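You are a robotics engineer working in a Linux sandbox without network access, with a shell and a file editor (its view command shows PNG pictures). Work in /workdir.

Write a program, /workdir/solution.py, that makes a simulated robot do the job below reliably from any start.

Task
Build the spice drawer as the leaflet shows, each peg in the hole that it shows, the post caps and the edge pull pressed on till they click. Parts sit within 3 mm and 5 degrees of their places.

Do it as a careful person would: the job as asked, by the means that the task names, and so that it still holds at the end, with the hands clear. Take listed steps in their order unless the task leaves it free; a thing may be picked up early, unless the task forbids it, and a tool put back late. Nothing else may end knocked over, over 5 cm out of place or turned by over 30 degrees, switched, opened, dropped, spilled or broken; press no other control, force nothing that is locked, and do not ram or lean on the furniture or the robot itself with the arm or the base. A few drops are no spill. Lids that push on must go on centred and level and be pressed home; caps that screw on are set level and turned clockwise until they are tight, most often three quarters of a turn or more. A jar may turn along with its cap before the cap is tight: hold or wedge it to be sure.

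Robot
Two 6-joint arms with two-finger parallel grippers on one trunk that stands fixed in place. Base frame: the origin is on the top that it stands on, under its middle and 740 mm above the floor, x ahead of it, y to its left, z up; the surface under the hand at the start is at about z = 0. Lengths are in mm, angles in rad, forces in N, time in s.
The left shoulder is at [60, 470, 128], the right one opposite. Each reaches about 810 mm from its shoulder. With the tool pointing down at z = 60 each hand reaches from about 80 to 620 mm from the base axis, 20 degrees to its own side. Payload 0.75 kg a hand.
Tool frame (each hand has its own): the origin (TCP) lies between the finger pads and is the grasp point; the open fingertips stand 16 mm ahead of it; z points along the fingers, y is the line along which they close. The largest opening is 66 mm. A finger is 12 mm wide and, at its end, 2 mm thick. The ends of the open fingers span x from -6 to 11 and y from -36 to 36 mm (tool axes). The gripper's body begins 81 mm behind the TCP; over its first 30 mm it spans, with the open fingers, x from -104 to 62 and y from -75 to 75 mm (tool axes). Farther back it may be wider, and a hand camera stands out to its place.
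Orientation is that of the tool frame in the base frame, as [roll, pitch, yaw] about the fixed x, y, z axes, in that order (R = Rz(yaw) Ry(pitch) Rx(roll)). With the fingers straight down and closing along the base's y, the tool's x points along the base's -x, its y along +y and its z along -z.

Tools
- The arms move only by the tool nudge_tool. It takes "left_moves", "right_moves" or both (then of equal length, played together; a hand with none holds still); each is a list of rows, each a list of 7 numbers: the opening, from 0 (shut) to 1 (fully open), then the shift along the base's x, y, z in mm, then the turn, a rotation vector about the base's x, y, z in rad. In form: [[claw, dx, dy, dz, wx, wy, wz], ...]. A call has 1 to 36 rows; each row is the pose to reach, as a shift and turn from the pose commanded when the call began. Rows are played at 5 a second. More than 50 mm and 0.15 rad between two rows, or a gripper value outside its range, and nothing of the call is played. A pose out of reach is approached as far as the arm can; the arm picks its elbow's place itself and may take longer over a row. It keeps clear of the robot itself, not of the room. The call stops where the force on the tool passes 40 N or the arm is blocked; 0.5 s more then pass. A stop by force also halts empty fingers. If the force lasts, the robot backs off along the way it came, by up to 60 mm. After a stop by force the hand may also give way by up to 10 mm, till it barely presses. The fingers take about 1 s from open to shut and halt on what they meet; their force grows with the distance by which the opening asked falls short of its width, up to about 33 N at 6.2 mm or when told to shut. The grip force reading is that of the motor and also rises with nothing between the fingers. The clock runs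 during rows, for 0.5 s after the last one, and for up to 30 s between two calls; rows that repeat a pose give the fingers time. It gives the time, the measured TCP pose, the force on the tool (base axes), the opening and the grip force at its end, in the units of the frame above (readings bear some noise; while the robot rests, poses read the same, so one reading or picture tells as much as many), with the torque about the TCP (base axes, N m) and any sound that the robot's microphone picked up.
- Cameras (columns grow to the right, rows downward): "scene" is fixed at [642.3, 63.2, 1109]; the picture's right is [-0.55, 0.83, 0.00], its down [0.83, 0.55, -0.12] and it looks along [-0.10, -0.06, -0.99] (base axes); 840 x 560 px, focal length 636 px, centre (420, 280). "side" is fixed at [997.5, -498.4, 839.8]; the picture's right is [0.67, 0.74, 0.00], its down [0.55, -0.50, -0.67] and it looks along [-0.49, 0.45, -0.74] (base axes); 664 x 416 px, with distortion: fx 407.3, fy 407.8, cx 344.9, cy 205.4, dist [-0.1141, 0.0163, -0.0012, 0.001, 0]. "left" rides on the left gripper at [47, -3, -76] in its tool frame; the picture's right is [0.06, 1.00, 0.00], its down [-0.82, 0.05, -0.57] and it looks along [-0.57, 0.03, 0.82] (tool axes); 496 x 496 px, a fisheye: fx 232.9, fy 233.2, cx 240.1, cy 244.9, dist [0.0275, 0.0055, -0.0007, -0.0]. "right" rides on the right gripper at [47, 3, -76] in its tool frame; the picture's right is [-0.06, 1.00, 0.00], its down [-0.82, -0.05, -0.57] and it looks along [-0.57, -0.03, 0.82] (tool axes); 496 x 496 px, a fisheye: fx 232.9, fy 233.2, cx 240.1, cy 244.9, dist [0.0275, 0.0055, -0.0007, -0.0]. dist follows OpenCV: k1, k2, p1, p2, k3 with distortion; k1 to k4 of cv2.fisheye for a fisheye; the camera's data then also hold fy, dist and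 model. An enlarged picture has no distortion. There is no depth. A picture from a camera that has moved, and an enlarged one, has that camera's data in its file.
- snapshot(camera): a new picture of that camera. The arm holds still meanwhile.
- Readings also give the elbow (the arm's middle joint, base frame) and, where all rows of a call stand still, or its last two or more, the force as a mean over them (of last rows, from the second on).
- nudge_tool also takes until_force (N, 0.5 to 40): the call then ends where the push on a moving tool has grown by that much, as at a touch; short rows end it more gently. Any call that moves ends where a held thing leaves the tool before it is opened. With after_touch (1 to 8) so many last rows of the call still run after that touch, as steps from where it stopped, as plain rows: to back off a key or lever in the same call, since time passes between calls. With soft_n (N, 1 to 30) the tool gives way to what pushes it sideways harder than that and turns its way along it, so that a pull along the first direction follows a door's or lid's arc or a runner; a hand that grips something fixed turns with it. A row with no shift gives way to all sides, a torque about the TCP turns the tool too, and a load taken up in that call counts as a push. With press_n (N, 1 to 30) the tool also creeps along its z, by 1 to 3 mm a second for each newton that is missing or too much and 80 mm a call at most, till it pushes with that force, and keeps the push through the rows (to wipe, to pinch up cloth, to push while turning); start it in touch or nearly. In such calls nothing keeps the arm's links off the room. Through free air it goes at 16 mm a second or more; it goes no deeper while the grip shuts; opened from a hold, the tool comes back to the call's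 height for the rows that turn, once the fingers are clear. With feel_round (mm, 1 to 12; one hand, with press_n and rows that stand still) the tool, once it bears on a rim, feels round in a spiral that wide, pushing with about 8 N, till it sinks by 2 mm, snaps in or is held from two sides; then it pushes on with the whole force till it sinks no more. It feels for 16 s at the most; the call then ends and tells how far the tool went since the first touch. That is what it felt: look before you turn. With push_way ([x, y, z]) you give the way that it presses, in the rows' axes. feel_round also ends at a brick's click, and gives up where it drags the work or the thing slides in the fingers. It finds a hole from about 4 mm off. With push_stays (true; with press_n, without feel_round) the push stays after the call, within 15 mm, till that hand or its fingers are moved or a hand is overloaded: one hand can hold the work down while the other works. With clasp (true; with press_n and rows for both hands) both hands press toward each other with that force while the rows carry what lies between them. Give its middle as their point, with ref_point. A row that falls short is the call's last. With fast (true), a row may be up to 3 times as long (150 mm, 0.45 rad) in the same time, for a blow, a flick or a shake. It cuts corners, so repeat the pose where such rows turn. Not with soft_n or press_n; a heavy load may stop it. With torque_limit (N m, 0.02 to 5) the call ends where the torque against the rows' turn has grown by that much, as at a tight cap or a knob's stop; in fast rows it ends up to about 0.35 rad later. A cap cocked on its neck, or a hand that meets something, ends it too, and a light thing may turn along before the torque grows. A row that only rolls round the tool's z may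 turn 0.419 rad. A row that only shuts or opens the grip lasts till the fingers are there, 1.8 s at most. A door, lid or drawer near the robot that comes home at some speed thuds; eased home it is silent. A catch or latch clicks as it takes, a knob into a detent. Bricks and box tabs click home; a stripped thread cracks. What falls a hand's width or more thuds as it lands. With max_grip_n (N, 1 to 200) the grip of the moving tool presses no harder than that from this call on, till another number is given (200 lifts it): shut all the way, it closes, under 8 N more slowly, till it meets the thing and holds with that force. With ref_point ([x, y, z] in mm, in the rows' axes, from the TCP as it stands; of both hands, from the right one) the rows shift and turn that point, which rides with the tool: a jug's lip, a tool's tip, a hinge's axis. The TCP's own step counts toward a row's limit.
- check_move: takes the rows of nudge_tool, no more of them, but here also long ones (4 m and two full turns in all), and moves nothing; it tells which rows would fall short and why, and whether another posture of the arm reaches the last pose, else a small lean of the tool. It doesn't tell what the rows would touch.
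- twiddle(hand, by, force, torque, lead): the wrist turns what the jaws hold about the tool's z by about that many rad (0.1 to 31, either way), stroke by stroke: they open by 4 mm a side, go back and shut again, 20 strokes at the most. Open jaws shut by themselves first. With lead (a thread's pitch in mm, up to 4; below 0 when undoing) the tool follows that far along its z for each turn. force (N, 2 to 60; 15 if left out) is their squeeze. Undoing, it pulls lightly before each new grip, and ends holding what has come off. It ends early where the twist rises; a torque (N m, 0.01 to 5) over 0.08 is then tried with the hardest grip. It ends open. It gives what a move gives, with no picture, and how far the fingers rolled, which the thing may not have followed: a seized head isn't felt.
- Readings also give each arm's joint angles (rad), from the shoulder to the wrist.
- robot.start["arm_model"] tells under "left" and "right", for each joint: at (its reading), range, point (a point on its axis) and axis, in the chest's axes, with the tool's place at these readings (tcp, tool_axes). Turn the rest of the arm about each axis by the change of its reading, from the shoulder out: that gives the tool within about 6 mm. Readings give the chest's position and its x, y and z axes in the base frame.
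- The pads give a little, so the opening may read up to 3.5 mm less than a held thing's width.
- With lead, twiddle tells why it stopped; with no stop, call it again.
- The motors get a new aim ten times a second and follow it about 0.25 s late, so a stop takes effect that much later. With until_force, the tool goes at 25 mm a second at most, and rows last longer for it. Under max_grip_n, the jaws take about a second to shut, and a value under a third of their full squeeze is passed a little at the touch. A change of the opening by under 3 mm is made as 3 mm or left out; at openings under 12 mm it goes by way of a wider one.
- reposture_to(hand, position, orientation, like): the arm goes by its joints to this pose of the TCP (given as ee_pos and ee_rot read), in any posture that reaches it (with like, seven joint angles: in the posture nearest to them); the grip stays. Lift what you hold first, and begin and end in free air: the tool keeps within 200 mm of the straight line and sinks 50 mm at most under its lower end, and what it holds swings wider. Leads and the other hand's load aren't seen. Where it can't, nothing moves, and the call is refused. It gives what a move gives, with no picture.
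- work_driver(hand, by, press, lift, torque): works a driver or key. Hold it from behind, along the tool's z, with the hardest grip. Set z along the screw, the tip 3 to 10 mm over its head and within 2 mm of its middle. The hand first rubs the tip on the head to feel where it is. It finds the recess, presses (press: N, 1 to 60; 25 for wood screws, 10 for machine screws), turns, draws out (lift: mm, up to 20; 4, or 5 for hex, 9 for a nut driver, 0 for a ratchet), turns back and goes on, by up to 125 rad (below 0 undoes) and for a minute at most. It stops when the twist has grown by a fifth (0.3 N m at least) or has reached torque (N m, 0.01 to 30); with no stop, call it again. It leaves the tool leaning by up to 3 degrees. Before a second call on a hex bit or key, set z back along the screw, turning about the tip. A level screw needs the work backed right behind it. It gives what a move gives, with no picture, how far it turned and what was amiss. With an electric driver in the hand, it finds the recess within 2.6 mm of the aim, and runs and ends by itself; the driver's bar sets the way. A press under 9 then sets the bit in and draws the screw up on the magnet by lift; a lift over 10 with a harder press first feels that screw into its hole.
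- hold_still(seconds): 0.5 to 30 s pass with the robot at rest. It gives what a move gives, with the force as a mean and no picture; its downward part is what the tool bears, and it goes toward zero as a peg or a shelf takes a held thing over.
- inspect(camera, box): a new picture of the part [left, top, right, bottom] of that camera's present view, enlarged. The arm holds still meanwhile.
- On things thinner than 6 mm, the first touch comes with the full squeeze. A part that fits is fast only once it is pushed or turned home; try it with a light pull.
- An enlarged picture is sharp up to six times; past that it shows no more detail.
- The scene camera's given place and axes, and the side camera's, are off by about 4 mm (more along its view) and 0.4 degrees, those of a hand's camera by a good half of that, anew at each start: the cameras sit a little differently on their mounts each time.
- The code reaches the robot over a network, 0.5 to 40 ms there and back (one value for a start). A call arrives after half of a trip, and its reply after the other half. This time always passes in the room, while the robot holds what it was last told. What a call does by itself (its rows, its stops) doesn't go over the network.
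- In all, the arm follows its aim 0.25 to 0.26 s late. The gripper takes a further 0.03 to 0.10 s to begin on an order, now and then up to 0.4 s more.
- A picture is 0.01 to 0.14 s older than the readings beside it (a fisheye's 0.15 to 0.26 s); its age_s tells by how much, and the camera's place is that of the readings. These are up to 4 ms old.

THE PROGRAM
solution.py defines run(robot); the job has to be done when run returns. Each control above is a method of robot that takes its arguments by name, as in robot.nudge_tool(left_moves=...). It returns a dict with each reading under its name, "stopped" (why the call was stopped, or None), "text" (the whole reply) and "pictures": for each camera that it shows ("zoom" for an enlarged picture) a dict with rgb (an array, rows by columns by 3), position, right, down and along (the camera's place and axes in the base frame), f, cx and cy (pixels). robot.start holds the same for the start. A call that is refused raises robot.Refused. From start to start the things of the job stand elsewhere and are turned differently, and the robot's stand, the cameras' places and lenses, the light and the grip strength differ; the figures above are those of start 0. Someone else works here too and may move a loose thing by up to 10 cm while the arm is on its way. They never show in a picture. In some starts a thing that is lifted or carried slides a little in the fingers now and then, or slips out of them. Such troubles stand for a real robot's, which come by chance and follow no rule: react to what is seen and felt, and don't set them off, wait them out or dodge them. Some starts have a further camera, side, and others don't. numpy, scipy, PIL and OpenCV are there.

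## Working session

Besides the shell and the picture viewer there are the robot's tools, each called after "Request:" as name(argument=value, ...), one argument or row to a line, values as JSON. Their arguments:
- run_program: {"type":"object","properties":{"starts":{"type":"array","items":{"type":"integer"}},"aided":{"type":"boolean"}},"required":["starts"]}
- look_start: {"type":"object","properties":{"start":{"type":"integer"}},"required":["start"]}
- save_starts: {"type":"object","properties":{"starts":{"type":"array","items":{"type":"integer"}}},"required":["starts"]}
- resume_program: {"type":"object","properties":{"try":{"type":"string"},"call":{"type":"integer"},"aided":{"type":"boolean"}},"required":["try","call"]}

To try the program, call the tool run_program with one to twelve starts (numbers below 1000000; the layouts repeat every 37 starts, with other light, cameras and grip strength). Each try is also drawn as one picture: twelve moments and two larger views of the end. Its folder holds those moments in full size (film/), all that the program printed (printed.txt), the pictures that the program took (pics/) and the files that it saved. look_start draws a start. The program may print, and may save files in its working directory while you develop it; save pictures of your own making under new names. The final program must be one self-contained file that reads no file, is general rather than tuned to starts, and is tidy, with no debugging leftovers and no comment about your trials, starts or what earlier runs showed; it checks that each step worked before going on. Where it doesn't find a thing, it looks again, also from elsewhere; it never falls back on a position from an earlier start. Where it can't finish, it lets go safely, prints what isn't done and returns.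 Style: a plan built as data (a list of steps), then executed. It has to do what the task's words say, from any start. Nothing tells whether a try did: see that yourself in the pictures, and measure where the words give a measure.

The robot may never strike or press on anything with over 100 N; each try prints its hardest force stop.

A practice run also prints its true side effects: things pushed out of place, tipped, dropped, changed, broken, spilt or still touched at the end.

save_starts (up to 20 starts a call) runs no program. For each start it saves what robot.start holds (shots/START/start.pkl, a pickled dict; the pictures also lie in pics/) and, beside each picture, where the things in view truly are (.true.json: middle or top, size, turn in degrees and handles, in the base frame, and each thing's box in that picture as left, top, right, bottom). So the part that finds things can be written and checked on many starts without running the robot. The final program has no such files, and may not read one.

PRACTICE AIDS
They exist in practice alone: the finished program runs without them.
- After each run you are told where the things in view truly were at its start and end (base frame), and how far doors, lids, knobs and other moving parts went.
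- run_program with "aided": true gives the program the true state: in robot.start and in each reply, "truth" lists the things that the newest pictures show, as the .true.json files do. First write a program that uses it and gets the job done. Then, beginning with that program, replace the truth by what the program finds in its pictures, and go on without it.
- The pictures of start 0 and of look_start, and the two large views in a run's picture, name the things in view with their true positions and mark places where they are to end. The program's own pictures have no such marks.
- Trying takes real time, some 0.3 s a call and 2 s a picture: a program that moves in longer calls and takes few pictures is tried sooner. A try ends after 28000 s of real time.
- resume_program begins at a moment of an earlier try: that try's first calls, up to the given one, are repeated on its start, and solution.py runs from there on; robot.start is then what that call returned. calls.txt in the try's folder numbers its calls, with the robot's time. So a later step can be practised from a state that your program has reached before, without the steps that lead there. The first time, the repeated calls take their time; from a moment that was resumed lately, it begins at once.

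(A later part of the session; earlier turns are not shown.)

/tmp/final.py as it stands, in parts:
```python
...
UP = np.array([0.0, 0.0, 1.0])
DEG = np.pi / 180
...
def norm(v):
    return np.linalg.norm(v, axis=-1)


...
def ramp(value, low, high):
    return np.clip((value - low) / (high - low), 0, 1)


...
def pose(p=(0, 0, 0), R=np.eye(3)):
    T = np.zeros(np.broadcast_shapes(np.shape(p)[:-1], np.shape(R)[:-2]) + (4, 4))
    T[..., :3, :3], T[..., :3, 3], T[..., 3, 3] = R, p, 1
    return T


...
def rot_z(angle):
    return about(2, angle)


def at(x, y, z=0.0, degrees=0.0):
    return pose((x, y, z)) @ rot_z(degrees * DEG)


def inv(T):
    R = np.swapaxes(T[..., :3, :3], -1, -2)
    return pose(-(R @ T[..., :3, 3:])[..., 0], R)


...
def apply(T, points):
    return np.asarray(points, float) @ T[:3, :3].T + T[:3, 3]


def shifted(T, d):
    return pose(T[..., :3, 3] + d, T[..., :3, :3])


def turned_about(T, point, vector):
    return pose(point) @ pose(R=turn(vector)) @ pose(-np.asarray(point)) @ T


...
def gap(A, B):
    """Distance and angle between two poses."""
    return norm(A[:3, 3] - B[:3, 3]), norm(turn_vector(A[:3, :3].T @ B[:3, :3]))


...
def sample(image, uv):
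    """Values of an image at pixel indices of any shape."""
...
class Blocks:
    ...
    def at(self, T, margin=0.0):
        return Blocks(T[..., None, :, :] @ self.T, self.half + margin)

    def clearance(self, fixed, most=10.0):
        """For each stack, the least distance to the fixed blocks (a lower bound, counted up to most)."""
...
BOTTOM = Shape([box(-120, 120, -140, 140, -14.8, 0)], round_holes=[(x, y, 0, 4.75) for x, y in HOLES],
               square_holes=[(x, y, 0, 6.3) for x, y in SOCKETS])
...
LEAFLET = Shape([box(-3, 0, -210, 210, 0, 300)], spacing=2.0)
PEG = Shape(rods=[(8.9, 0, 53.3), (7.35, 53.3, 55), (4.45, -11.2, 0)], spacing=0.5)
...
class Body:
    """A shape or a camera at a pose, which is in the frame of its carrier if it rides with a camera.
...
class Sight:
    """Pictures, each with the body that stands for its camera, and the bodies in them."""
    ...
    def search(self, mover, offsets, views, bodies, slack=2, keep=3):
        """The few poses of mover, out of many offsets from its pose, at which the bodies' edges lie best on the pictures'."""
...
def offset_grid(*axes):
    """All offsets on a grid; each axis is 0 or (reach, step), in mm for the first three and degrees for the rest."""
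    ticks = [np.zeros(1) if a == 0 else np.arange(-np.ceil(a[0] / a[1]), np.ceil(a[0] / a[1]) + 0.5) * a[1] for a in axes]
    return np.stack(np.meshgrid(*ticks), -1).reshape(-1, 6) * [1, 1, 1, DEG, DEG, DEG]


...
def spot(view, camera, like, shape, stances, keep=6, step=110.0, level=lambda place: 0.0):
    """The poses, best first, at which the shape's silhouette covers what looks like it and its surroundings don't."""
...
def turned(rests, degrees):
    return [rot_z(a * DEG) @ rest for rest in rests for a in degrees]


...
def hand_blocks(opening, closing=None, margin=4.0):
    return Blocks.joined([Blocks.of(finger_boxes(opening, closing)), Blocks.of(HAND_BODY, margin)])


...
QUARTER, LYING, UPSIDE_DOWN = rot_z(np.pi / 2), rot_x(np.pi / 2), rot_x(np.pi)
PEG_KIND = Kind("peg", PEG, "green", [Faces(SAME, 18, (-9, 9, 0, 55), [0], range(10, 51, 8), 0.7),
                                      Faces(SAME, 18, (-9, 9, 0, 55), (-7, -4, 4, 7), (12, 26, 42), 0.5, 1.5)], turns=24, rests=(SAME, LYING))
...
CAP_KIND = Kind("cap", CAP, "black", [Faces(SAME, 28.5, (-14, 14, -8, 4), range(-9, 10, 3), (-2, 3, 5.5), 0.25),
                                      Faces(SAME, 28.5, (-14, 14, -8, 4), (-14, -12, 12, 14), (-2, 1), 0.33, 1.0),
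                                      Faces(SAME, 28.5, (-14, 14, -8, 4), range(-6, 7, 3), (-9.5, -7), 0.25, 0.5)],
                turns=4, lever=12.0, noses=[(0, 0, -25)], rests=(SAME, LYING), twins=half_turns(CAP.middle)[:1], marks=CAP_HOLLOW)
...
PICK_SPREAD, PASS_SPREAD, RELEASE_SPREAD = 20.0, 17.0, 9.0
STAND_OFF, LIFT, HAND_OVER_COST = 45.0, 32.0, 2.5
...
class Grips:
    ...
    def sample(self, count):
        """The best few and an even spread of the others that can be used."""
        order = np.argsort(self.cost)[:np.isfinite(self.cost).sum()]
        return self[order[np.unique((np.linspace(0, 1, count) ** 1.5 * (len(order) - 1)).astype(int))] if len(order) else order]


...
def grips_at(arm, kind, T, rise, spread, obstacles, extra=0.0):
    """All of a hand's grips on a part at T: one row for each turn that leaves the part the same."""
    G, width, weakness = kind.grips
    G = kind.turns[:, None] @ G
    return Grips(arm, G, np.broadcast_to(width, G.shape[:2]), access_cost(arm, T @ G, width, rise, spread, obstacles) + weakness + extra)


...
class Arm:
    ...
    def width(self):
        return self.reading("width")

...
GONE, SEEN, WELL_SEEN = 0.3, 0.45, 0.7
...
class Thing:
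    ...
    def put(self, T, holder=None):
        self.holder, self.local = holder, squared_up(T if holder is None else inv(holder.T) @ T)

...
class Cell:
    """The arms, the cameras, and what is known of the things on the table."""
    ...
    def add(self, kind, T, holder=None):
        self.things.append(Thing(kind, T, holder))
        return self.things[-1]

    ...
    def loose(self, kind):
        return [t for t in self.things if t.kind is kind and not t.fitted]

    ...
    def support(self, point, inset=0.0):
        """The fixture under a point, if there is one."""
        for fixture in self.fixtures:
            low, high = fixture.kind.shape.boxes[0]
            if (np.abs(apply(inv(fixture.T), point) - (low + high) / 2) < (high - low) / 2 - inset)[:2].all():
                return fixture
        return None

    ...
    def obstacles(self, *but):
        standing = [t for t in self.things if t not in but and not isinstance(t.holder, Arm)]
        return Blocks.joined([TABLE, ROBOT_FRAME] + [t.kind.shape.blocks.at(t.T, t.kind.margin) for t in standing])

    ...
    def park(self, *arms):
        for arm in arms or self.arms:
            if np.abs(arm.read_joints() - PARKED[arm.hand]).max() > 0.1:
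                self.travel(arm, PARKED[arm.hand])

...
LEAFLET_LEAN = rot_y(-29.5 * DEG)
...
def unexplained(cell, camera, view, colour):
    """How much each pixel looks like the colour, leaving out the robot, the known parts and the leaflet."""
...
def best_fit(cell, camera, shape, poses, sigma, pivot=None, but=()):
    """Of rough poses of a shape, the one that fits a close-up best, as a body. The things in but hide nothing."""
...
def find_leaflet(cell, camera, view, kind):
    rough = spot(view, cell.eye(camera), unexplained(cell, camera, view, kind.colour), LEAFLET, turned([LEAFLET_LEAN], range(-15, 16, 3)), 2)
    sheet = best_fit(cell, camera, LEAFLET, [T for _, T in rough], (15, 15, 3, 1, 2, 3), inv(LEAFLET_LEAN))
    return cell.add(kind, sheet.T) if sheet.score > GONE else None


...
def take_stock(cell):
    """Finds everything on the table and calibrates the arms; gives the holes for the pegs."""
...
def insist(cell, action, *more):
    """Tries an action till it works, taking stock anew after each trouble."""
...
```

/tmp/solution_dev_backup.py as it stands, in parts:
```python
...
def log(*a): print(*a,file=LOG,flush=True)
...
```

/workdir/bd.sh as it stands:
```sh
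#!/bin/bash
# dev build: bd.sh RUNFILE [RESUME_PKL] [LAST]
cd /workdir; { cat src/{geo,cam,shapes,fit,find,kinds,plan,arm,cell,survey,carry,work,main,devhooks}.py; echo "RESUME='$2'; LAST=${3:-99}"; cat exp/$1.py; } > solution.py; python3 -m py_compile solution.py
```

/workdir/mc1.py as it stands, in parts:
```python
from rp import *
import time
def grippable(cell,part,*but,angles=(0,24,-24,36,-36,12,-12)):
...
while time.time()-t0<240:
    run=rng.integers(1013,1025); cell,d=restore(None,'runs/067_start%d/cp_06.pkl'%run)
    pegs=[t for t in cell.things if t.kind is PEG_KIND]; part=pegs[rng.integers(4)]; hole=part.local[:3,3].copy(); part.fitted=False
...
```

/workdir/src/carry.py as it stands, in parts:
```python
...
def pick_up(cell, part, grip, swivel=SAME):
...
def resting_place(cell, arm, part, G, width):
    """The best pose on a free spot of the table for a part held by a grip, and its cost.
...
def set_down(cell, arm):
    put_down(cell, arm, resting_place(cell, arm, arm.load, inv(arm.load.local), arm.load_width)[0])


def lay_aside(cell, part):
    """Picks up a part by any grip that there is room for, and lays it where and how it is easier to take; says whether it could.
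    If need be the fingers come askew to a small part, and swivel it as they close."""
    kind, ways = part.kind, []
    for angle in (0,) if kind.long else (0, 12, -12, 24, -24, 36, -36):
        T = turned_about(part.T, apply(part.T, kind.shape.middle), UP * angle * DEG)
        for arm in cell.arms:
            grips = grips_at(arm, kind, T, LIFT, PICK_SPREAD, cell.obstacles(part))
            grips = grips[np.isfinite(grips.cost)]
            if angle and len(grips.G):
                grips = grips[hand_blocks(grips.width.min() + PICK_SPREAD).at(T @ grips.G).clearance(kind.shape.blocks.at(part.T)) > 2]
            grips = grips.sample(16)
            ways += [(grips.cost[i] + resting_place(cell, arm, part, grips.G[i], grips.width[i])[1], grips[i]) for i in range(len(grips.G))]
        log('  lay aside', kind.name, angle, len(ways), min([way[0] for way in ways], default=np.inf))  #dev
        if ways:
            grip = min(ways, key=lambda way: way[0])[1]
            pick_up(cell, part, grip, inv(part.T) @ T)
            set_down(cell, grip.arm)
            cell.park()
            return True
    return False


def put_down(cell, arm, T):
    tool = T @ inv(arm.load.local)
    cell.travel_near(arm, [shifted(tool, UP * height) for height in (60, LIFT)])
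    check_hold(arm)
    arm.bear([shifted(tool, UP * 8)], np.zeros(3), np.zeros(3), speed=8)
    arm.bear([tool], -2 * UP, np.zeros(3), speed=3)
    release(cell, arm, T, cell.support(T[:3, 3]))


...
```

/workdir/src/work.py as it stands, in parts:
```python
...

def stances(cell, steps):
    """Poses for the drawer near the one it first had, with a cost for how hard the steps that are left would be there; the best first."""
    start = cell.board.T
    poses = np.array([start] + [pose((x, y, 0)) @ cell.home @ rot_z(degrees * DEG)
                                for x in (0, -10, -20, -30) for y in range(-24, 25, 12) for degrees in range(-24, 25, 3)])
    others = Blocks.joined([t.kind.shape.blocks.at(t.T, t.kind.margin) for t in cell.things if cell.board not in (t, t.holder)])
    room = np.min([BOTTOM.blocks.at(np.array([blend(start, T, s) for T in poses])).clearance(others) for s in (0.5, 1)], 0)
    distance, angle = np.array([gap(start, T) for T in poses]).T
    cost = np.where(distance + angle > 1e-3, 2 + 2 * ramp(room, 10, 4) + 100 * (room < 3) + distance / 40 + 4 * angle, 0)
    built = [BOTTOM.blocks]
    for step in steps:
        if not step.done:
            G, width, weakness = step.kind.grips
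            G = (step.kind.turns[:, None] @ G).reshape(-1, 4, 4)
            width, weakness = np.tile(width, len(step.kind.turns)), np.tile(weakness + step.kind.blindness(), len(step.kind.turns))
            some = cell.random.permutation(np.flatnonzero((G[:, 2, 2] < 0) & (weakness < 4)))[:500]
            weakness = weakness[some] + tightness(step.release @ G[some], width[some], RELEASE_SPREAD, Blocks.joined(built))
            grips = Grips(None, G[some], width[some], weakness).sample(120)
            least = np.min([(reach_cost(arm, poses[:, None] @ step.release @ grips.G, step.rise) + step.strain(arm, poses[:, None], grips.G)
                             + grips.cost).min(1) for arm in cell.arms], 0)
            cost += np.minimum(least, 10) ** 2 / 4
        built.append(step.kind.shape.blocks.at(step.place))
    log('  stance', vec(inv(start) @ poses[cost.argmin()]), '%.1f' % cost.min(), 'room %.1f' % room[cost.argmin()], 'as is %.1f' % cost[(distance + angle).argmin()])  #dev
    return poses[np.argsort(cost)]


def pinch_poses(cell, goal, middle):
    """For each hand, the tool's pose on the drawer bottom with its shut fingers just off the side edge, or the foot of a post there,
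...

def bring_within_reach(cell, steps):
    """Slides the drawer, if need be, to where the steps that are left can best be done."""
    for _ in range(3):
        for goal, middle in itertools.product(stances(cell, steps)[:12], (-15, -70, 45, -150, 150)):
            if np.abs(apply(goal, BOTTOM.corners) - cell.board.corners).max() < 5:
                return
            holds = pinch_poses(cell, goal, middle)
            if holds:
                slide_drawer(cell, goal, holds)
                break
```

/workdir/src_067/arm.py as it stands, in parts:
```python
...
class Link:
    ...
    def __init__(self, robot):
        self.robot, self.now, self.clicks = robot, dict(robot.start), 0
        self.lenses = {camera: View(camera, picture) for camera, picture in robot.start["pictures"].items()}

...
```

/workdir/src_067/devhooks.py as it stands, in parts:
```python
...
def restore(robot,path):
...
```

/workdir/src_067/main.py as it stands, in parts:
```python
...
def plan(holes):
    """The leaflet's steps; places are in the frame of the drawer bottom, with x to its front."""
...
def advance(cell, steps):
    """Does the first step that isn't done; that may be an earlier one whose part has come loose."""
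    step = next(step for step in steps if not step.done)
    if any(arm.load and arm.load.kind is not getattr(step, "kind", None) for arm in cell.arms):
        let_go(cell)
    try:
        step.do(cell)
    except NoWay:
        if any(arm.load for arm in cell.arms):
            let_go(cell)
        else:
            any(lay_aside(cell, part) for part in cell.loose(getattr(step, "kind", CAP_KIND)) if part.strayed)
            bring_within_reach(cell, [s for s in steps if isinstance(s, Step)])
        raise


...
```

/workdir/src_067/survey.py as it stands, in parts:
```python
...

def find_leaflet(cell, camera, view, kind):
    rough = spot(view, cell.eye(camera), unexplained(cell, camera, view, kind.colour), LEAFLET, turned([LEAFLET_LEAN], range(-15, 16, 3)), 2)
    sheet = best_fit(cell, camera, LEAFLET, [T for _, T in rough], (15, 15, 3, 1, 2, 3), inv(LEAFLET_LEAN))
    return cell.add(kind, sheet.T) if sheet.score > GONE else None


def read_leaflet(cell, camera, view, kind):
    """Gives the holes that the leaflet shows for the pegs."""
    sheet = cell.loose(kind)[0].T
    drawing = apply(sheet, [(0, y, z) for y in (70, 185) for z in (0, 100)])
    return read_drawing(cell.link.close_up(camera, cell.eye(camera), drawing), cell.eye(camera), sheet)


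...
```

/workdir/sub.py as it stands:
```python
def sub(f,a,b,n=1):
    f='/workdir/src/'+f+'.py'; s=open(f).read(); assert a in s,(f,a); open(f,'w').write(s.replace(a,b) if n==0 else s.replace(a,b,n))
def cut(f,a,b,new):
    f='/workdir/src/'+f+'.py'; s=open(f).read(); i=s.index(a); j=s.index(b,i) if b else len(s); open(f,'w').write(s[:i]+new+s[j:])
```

```bash
cd /workdir && ./py - <<'EOF'
from sub import *
cut('survey','def find_leaflet','def read_leaflet','''def find_leaflet(cell, camera, view, kind):
    """Finds the leaflet by its colour, and then by its outline near there."""
    eye, level = cell.eye(camera), inv(LEAFLET_LEAN)
    rough = [T for _, T in spot(view, eye, unexplained(cell, camera, view, kind.colour), LEAFLET, turned([LEAFLET_LEAN], range(-15, 16, 3)), 2)]
    for body in [Body(LEAFLET, T, pivot=level) for T in rough[:1]]:
        rough += Sight({view: Body(None, eye)}, [body]).search(body, offset_grid((45, 2.5), (130, 2.5), 0, 0, 0, (18, 1)), [view], [body], keep=2)
    sheet = best_fit(cell, camera, LEAFLET, rough, (15, 15, 3, 1, 2, 3), level)
    return cell.add(kind, sheet.T) if sheet.score > SEEN else None


''')
cut('carry','def lay_aside','def put_down','''def any_grip(cell, part, *but):
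    """A grip by which a part could be laid aside if some other things were gone, and the swivel that goes with it; or None.
    If need be the fingers come askew to a small part, and swivel it as they close."""
    kind, ways = part.kind, []
    for angle in (0,) if kind.long or part.fitted else (0, 12, -12, 24, -24, 36, -36):
        T = turned_about(part.T, apply(part.T, kind.shape.middle), UP * angle * DEG)
        for arm in cell.arms:
            grips = grips_at(arm, kind, T, LIFT, PICK_SPREAD, cell.obstacles(part, *but))
            grips = grips[np.isfinite(grips.cost)]
            if angle and len(grips.G):
                grips = grips[hand_blocks(grips.width.min() + PICK_SPREAD).at(T @ grips.G).clearance(kind.shape.blocks.at(part.T)) > 2]
            grips = grips.sample(16)
            ways += [(grips.cost[i] + resting_place(cell, arm, part, grips.G[i], grips.width[i])[1], grips[i]) for i in range(len(grips.G))]
        log('  lay aside', kind.name, len(but), angle, len(ways), min([way[0] for way in ways], default=np.inf))  #dev
        if ways:
            return min(ways, key=lambda way: way[0])[1], inv(part.T) @ T
    return None


def lay_aside(cell, part):
    """Lays a part where and how it is easier to take, first taking out any pegs that bar the way to it; says whether it could."""
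    way = any_grip(cell, part)
    if way:
        part.fitted, part.strayed = False, True
        pick_up(cell, part, *way)
        set_down(cell, part.holder)
        cell.park()
        return True
    pegs = sorted([t for t in cell.drawer if t.kind is PEG_KIND], key=lambda peg: gap(peg.T, part.T)[0])
    if part.fitted or not pegs or not any_grip(cell, part, *pegs):
        return False
    return lay_aside(cell, next((peg for peg in pegs if any_grip(cell, part, peg)), pegs[0])) and lay_aside(cell, part)


''')
sub('work','''def stances(cell, steps):
    """Poses for the drawer near the one it first had, with a cost for how hard the steps that are left would be there; the best first."""''','''def stances(cell, steps, hemmed):
    """Poses for the drawer near the one it first had, the best first: by how hard the steps that are left would be there,
    and by the room that they leave round the hemmed parts."""''')
sub('work','''    built = [BOTTOM.blocks]
''','''    for part in hemmed:
        cost += 60 * ramp(BOTTOM.blocks.at(poses).clearance(part.kind.shape.blocks.at(part.T), 45.0), 45, 0)
    built = [BOTTOM.blocks]
''')
sub('work','def bring_within_reach(cell, steps):','def bring_within_reach(cell, steps, hemmed=()):')
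sub('work','stances(cell, steps)[:12]','stances(cell, steps, hemmed)[:12]')
sub('main','''            any(lay_aside(cell, part) for part in cell.loose(getattr(step, "kind", CAP_KIND)) if part.strayed)
            bring_within_reach(cell, [s for s in steps if isinstance(s, Step)])
''','''            strays = [part for part in cell.loose(getattr(step, "kind", CAP_KIND)) if part.strayed]
            hemmed = [] if any(lay_aside(cell, part) for part in strays) else [part for part in strays if part.holder is not cell.board]
            bring_within_reach(cell, [s for s in steps if isinstance(s, Step)], hemmed)
''')
EOF
grep -n "def bring_within_reach" -A16 src/work.py; grep -n "def advance" -A22 src/main.py
cat > mc2.py <<'EOF'
from rp import *
import time
exec(open('mc1.py').read().split('rng=')[0].split('import time')[1])
rng=np.random.default_rng(int(sys.argv[1])); t0=time.time()
while time.time()-t0<330:
    run=rng.integers(1013,1025); cell,d=restore(None,'runs/067_start%d/cp_06.pkl'%run)
    steps=[s for s in plan(d['holes']) if isinstance(s,Step)]
    pegs=[t for t in cell.things if t.kind is PEG_KIND]; part=pegs[rng.integers(4)]; hole=part.local[:3,3].copy()
    for s in steps[:4]: s.part=min(pegs,key=lambda t:gap(t.local,s.place)[0])
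    part.fitted=False
    while True:
        p=hole+np.r_[rng.normal(0,80,2),0]; T=cell.board.T@pose(p)@rot_z(rng.uniform(0,6.28))@LYING@pose(-PEG.middle)
        m=apply(T,PEG.middle); T=shifted(T,UP*(cell.level(m)+8.9-m[2]))
        if cell.support(m) is None and 0<PEG.blocks.at(shifted(T,UP*1)).clearance(cell.obstacles(part)) and PEG.blocks.at(T).clearance(BOTTOM.blocks.at(cell.board.T),30.)<15: break
    part.put(T,None)
    a=grippable(cell,part)
    if a is None:
        found=None
        for goal,middle in itertools.product(stances(cell,steps,[part])[:12],(-15,-70,45,-150,150)):
            if np.abs(apply(goal,BOTTOM.corners)-cell.board.corners).max()<5: found='stay'; break
            if pinch_poses(cell,goal,middle): found='slide'; break
        g=gap(goal,cell.board.T); cell.board.put(goal)
        print(run,m.round(),found,round(g[0]),round(g[1]/DEG),'room',PEG.blocks.at(T).clearance(BOTTOM.blocks.at(goal),45.).round(),grippable(cell,part),flush=True)
    else: print('ok')
EOF
(./py mc2.py 1 > /tmp/mc1.txt &  ./py mc2.py 2 > /tmp/mc2.txt; wait); cat /tmp/mc1.txt /tmp/mc2.txt | sort | uniq -c
```

```text
517:def bring_within_reach(cell, steps, hemmed=()):
518-    """Slides the drawer, if need be, to where the steps that are left can best be done."""
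519-    for _ in range(3):
520-        for goal, middle in itertools.product(stances(cell, steps, hemmed)[:12], (-15, -70, 45, -150, 150)):
521-            if np.abs(apply(goal, BOTTOM.corners) - cell.board.corners).max() < 5:
522-                return
523-            holds = pinch_poses(cell, goal, middle)
524-            if holds:
525-                slide_drawer(cell, goal, holds)
526-                break
90:def advance(cell, steps):
91-    """Does the first step that isn't done; that may be an earlier one whose part has come loose."""
92-    step = next(step for step in steps if not step.done)
93-    if any(arm.load and arm.load.kind is not getattr(step, "kind", None) for arm in cell.arms):
94-        let_go(cell)
95-    try:
96-        step.do(cell)
97-    except NoWay:
98-        if any(arm.load for arm in cell.arms):
99-            let_go(cell)
100-        else:
101-            strays = [part for part in cell.loose(getattr(step, "kind", CAP_KIND)) if part.strayed]
102-            hemmed = [] if any(lay_aside(cell, part) for part in strays) else [part for part in strays if part.holder is not cell.board]
103-            bring_within_reach(cell, [s for s in steps if isinstance(s, Step)], hemmed)
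104-        raise
105-
106-
107-def let_go(cell):
108-    withdraw(cell)
109-    for arm in cell.arms:
110-        if arm.load:
111-            set_down(cell, arm)
112-    cell.park()
      1 1014 [454.  66.  22.] slide 16 5 room 24.0 0
      1 1015 [348. -10.  22.] slide 14 1 room 20.0 0
      1 1015 [501.  82.  22.] slide 19 5 room 11.0 None
      1 1015 [575.  86.  22.] slide 19 5 room 18.0 0
      1 1015 [677.  26.  22.] slide 19 8 room 45.0 None
      1 1016 [ 595. -174.   22.] slide 39 3 room 36.0 None
      1 1016 [516. 102.  22.] stay 0 0 room 0.0 None
      1 1016 [629. -63.  22.] slide 39 3 room 23.0 None
      1 1017 [608. -78.  22.] slide 40 0 room 42.0 0
      1 1018 [ 600. -110.   22.] slide 6 0 room 7.0 None
      1 1018 [350.  26.  22.] slide 28 15 room 45.0 0
      1 1018 [359.  72.  22.] slide 24 15 room 45.0 0
      1 1019 [625.  86.  22.] slide 23 18 room 42.0 None
      1 1019 [640. -51.  22.] slide 14 6 room 10.0 None
      1 1020 [ 282. -147.   22.] slide 24 4 room 34.0 -12
      1 1020 [584. -53.  22.] slide 36 5 room 28.0 0
      1 1021 [466.  98.  22.] slide 17 7 room 31.0 0
      1 1021 [497.  93.  22.] slide 14 13 room 34.0 0
      1 1022 [ 395. -179.   22.] slide 24 11 room 43.0 0
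      1 1023 [ 479. -223.   22.] slide 14 1 room 27.0 0
      1 1023 [328. -17.  22.] slide 33 5 room 34.0 0
      1 1023 [613.  23.  22.] slide 36 7 room 15.0 None
      1 1024 [494.  80.  22.] slide 16 3 room 25.0 0
      1 1024 [597. -19.  22.] slide 16 6 room 29.0 -24
      1 1024 [601. -29.  22.] slide 16 6 room 18.0 None
     20 ok
```

```bash
cd /workdir && cat > exp/rec.py <<'EOF'

def run(robot):
    try:
        robot.start['pictures']={c:robot.snapshot(camera=c)['pictures'][c] for c in ('scene','left','right')}
        cell=Cell(robot); holes=take_stock(cell); steps=plan(holes)
        log('things',*[(t.kind.name,apply(t.T,t.kind.shape.middle)) for t in cell.things if t.kind in (PEG_KIND,CAP_KIND)])
        steps[0].done=steps[1].done=True
        for step in steps[2:6]:
            for t in cell.loose(PEG_KIND):
                if t.T[2,2]>0.9 and norm((t.T-cell.board.T@step.place)[:2,3])<12:
                    t.put(cell.board.T@step.place,cell.board); t.fitted=True; t.strayed=False; t.glimpse=None; step.part=t
        def first_undone(): return next((i for i,s in enumerate(steps) if not s.done),99)
        for _ in range(30):
            i=first_undone()
            if i>=LAST: break
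            log('STEP',i,steps[i])
            insist(cell,advance,steps)
        print('reached',first_undone())
    except Exception: log(traceback.format_exc()); print(traceback.format_exc()[-300:])
EOF
./bd.sh rec "" 6
```

```text
(no output)
```

Request:
resume_program(
  try="068_start1035",
  call=628,
)

```text
start 1035: the program ran to its end; ended at 1520 s after 323 calls; force stops 0; side effects: none; picture: runs/076_start1035/film.png
truly, at the start (base frame, mm): drawer bottom middle [496.0, -40.0, 11.0], turned 92.0 degrees; corner post middle [403.0, 191.0, 52.0], turned 91.0 degrees; corner post middle [402.0, 245.0, 52.0], turned 91.0 degrees; corner post middle [401.0, 299.0, 52.0], turned 91.0 degrees; corner post middle [400.0, 353.0, 52.0], turned 91.0 degrees; jar peg middle [413.0, 433.0, 34.0], turned -109.0 degrees; jar peg middle [472.0, 245.0, 41.0], turned 91.0 degrees; jar peg middle [471.0, 299.0, 41.0], turned 91.0 degrees; jar peg middle [664.0, 98.0, 34.0], turned 159.0 degrees; short divider middle [625.0, -410.0, 36.0], turned 90.0 degrees; short divider middle [625.0, -260.0, 36.0], turned 90.0 degrees; long divider middle [572.0, -335.0, 36.0], turned 90.0 degrees; plain side panel middle [525.0, -335.0, 44.0], turned 90.0 degrees; ribbed side panel middle [478.0, -335.0, 44.0], turned 90.0 degrees; back panel middle [428.0, -335.0, 44.0], turned 90.0 degrees; oak front panel middle [291.0, -389.0, 40.0], turned -127.0 degrees
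truly, at the end (base frame, mm): drawer bottom middle [468.0, -51.0, 11.0], turned 79.0 degrees; corner post middle [403.0, 191.0, 52.0], turned 91.0 degrees; corner post middle [402.0, 245.0, 52.0], turned 91.0 degrees; corner post middle [401.0, 299.0, 52.0], turned 91.0 degrees; corner post middle [400.0, 353.0, 52.0], turned 91.0 degrees; jar peg middle [507.0, 41.0, 44.0], turned 75.0 degrees; jar peg middle [451.0, -18.0, 44.0], turned -173.0 degrees; jar peg middle [415.0, 25.0, 44.0], turned -112.0 degrees; jar peg middle [538.0, -34.0, 44.0], turned -162.0 degrees; short divider middle [625.0, -410.0, 36.0], turned 90.0 degrees; short divider middle [625.0, -260.0, 36.0], turned 90.0 degrees; long divider middle [572.0, -335.0, 36.0], turned 90.0 degrees; plain side panel middle [525.0, -335.0, 44.0], turned 90.0 degrees; ribbed side panel middle [478.0, -335.0, 44.0], turned 90.0 degrees; back panel middle [429.0, -335.0, 44.0], turned 90.0 degrees; oak front panel middle [291.0, -389.0, 40.0], turned -127.0 degrees
Trying again, as there is no way to get the peg to its place.
reached 6
```

```bash
cd /workdir && grep -h -E "STEP|lay aside|things|Trying|TROUBLE" runs/076_start1035/*.txt | cut -c1-220 | head -30; ./py final.py solution.py; cp solution.py final_077.py; diff final_068.py solution.py | head -120
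```

```text
things ('cap', array([541.2, 188.3,  25. ])) ('cap', array([540.1, 242.5,  25.1])) ('peg', array([533.3,   0.3,  31.1])) ('peg', array([522.6,  30.8,  55.1])) ('peg', array([462.6, -23.3,  55.1])) ('peg', array([429.2,  
STEP 5 the peg at (66, 30) on the drawer bottom
  lay aside peg 0 0 0 inf
  lay aside peg 0 12 0 inf
  lay aside peg 0 -12 0 inf
  lay aside peg 0 24 0 inf
  lay aside peg 0 -24 0 inf
  lay aside peg 0 36 0 inf
  lay aside peg 0 -36 0 inf
  lay aside peg 3 0 16 0.2832088361771472
  lay aside peg 1 0 8 7.039586236531858
  lay aside peg 0 0 32 -2.2329269838779426
  lay aside peg 0 0 8 7.766650226212531
TROUBLE there is no way to get the peg to its place call 181 
STEP 5 the peg at (66, 30) on the drawer bottom
Trying again, as there is no way to get the peg to its place.
undefined set()
unused {'run', '_'}
unused attrs set()
  local unused read_leaflet {'view'}
  local unused edges {'eye'}
  local unused hides {'eye'}
  local unused shun {'cost'}
2824 lines; longest 158 over 140: 29
1756,1758c1756,1762
<     rough = spot(view, cell.eye(camera), unexplained(cell, camera, view, kind.colour), LEAFLET, turned([LEAFLET_LEAN], range(-15, 16, 3)), 2)
<     sheet = best_fit(cell, camera, LEAFLET, [T for _, T in rough], (15, 15, 3, 1, 2, 3), inv(LEAFLET_LEAN))
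<     return cell.add(kind, sheet.T) if sheet.score > GONE else None
---
>     """Finds the leaflet by its colour, and then by its outline near there."""
>     eye, level = cell.eye(camera), inv(LEAFLET_LEAN)
>     rough = [T for _, T in spot(view, eye, unexplained(cell, camera, view, kind.colour), LEAFLET, turned([LEAFLET_LEAN], range(-15, 16, 3)), 2)]
>     for body in [Body(LEAFLET, T, pivot=level) for T in rough[:1]]:
>         rough += Sight({view: Body(None, eye)}, [body]).search(body, offset_grid((45, 2.5), (130, 2.5), 0, 0, 0, (18, 1)), [view], [body], keep=2)
>     sheet = best_fit(cell, camera, LEAFLET, rough, (15, 15, 3, 1, 2, 3), level)
>     return cell.add(kind, sheet.T) if sheet.score > SEEN else None
2143,2144c2147,2148
< def lay_aside(cell, part):
<     """Picks up a part by any grip that there is room for, and lays it where and how it is easier to take; says whether it could.
---
> def any_grip(cell, part, *but):
>     """A grip by which a part could be laid aside if some other things were gone, and the swivel that goes with it; or None.
2147c2151
<     for angle in (0,) if kind.long else (0, 12, -12, 24, -24, 36, -36):
---
>     for angle in (0,) if kind.long or part.fitted else (0, 12, -12, 24, -24, 36, -36):
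2150c2154
<             grips = grips_at(arm, kind, T, LIFT, PICK_SPREAD, cell.obstacles(part))
---
>             grips = grips_at(arm, kind, T, LIFT, PICK_SPREAD, cell.obstacles(part, *but))
2157,2162c2161,2177
<             grip = min(ways, key=lambda way: way[0])[1]
<             pick_up(cell, part, grip, inv(part.T) @ T)
<             set_down(cell, grip.arm)
<             cell.park()
<             return True
<     return False
---
>             return min(ways, key=lambda way: way[0])[1], inv(part.T) @ T
>     return None
> 
> 
> def lay_aside(cell, part):
>     """Lays a part where and how it is easier to take, first taking out any pegs that bar the way to it; says whether it could."""
>     way = any_grip(cell, part)
>     if way:
>         part.fitted, part.strayed = False, True
>         pick_up(cell, part, *way)
>         set_down(cell, part.holder)
>         cell.park()
>         return True
>     pegs = sorted([t for t in cell.drawer if t.kind is PEG_KIND], key=lambda peg: gap(peg.T, part.T)[0])
>     if part.fitted or not pegs or not any_grip(cell, part, *pegs):
>         return False
>     return lay_aside(cell, next((peg for peg in pegs if any_grip(cell, part, peg)), pegs[0])) and lay_aside(cell, part)
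2575,2576c2590,2592
< def stances(cell, steps):
<     """Poses for the drawer near the one it first had, with a cost for how hard the steps that are left would be there; the best first."""
---
> def stances(cell, steps, hemmed):
>     """Poses for the drawer near the one it first had, the best first: by how hard the steps that are left would be there,
>     and by the room that they leave round the hemmed parts."""
2583a2600,2601
>     for part in hemmed:
>         cost += 60 * ramp(BOTTOM.blocks.at(poses).clearance(part.kind.shape.blocks.at(part.T), 45.0), 45, 0)
2670c2688
< def bring_within_reach(cell, steps):
---
> def bring_within_reach(cell, steps, hemmed=()):
2673c2691
<         for goal, middle in itertools.product(stances(cell, steps)[:12], (-15, -70, 45, -150, 150)):
---
>         for goal, middle in itertools.product(stances(cell, steps, hemmed)[:12], (-15, -70, 45, -150, 150)):
2778,2779c2796,2798
<             any(lay_aside(cell, part) for part in cell.loose(getattr(step, "kind", CAP_KIND)) if part.strayed)
<             bring_within_reach(cell, [s for s in steps if isinstance(s, Step)])
---
>             strays = [part for part in cell.loose(getattr(step, "kind", CAP_KIND)) if part.strayed]
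>             hemmed = [] if any(lay_aside(cell, part) for part in strays) else [part for part in strays if part.holder is not cell.board]
>             bring_within_reach(cell, [s for s in steps if isinstance(s, Step)], hemmed)
```

```bash
cd /workdir && cmp solution.py final_077.py && wc -l solution.py && ./py -c "import ast;ast.parse(open('solution.py').read());print('ok')"; ls | head -80
```

```text
2824 solution.py
ok
__pycache__
b.sh
bd.sh
be.sh
big.py
caps.py
caps2.py
crop.py
dev.py
dims.py
e1.py
e2.py
ed.py
endm.py
exp
exp_rel.py
f.sh
final.py
final_068.py
final_077.py
hk.py
last
lean.py
lf.py
lf1.py
lf2.py
lg.sh
m1.py
m2.py
mc1.py
mc2.py
mont.py
pg.py
pics
pk.py
pk2.py
py
row.py
rp.py
runs
sc.py
sc2.py
see.py
shots
sl.py
solution.py
src
src_027
src_033
src_035
src_036
src_037
src_040
src_041b
src_051
src_057
src_060
src_064
src_067
start0
sub.py
t.sh
t1.py
t10.py
t11.py
t12.py
t13.py
t14.py
t2.py
t3.py
t4.py
t5.py
t6.py
t7.py
t8.py
t9.py
tr.py
v
vv.py
why.py
```

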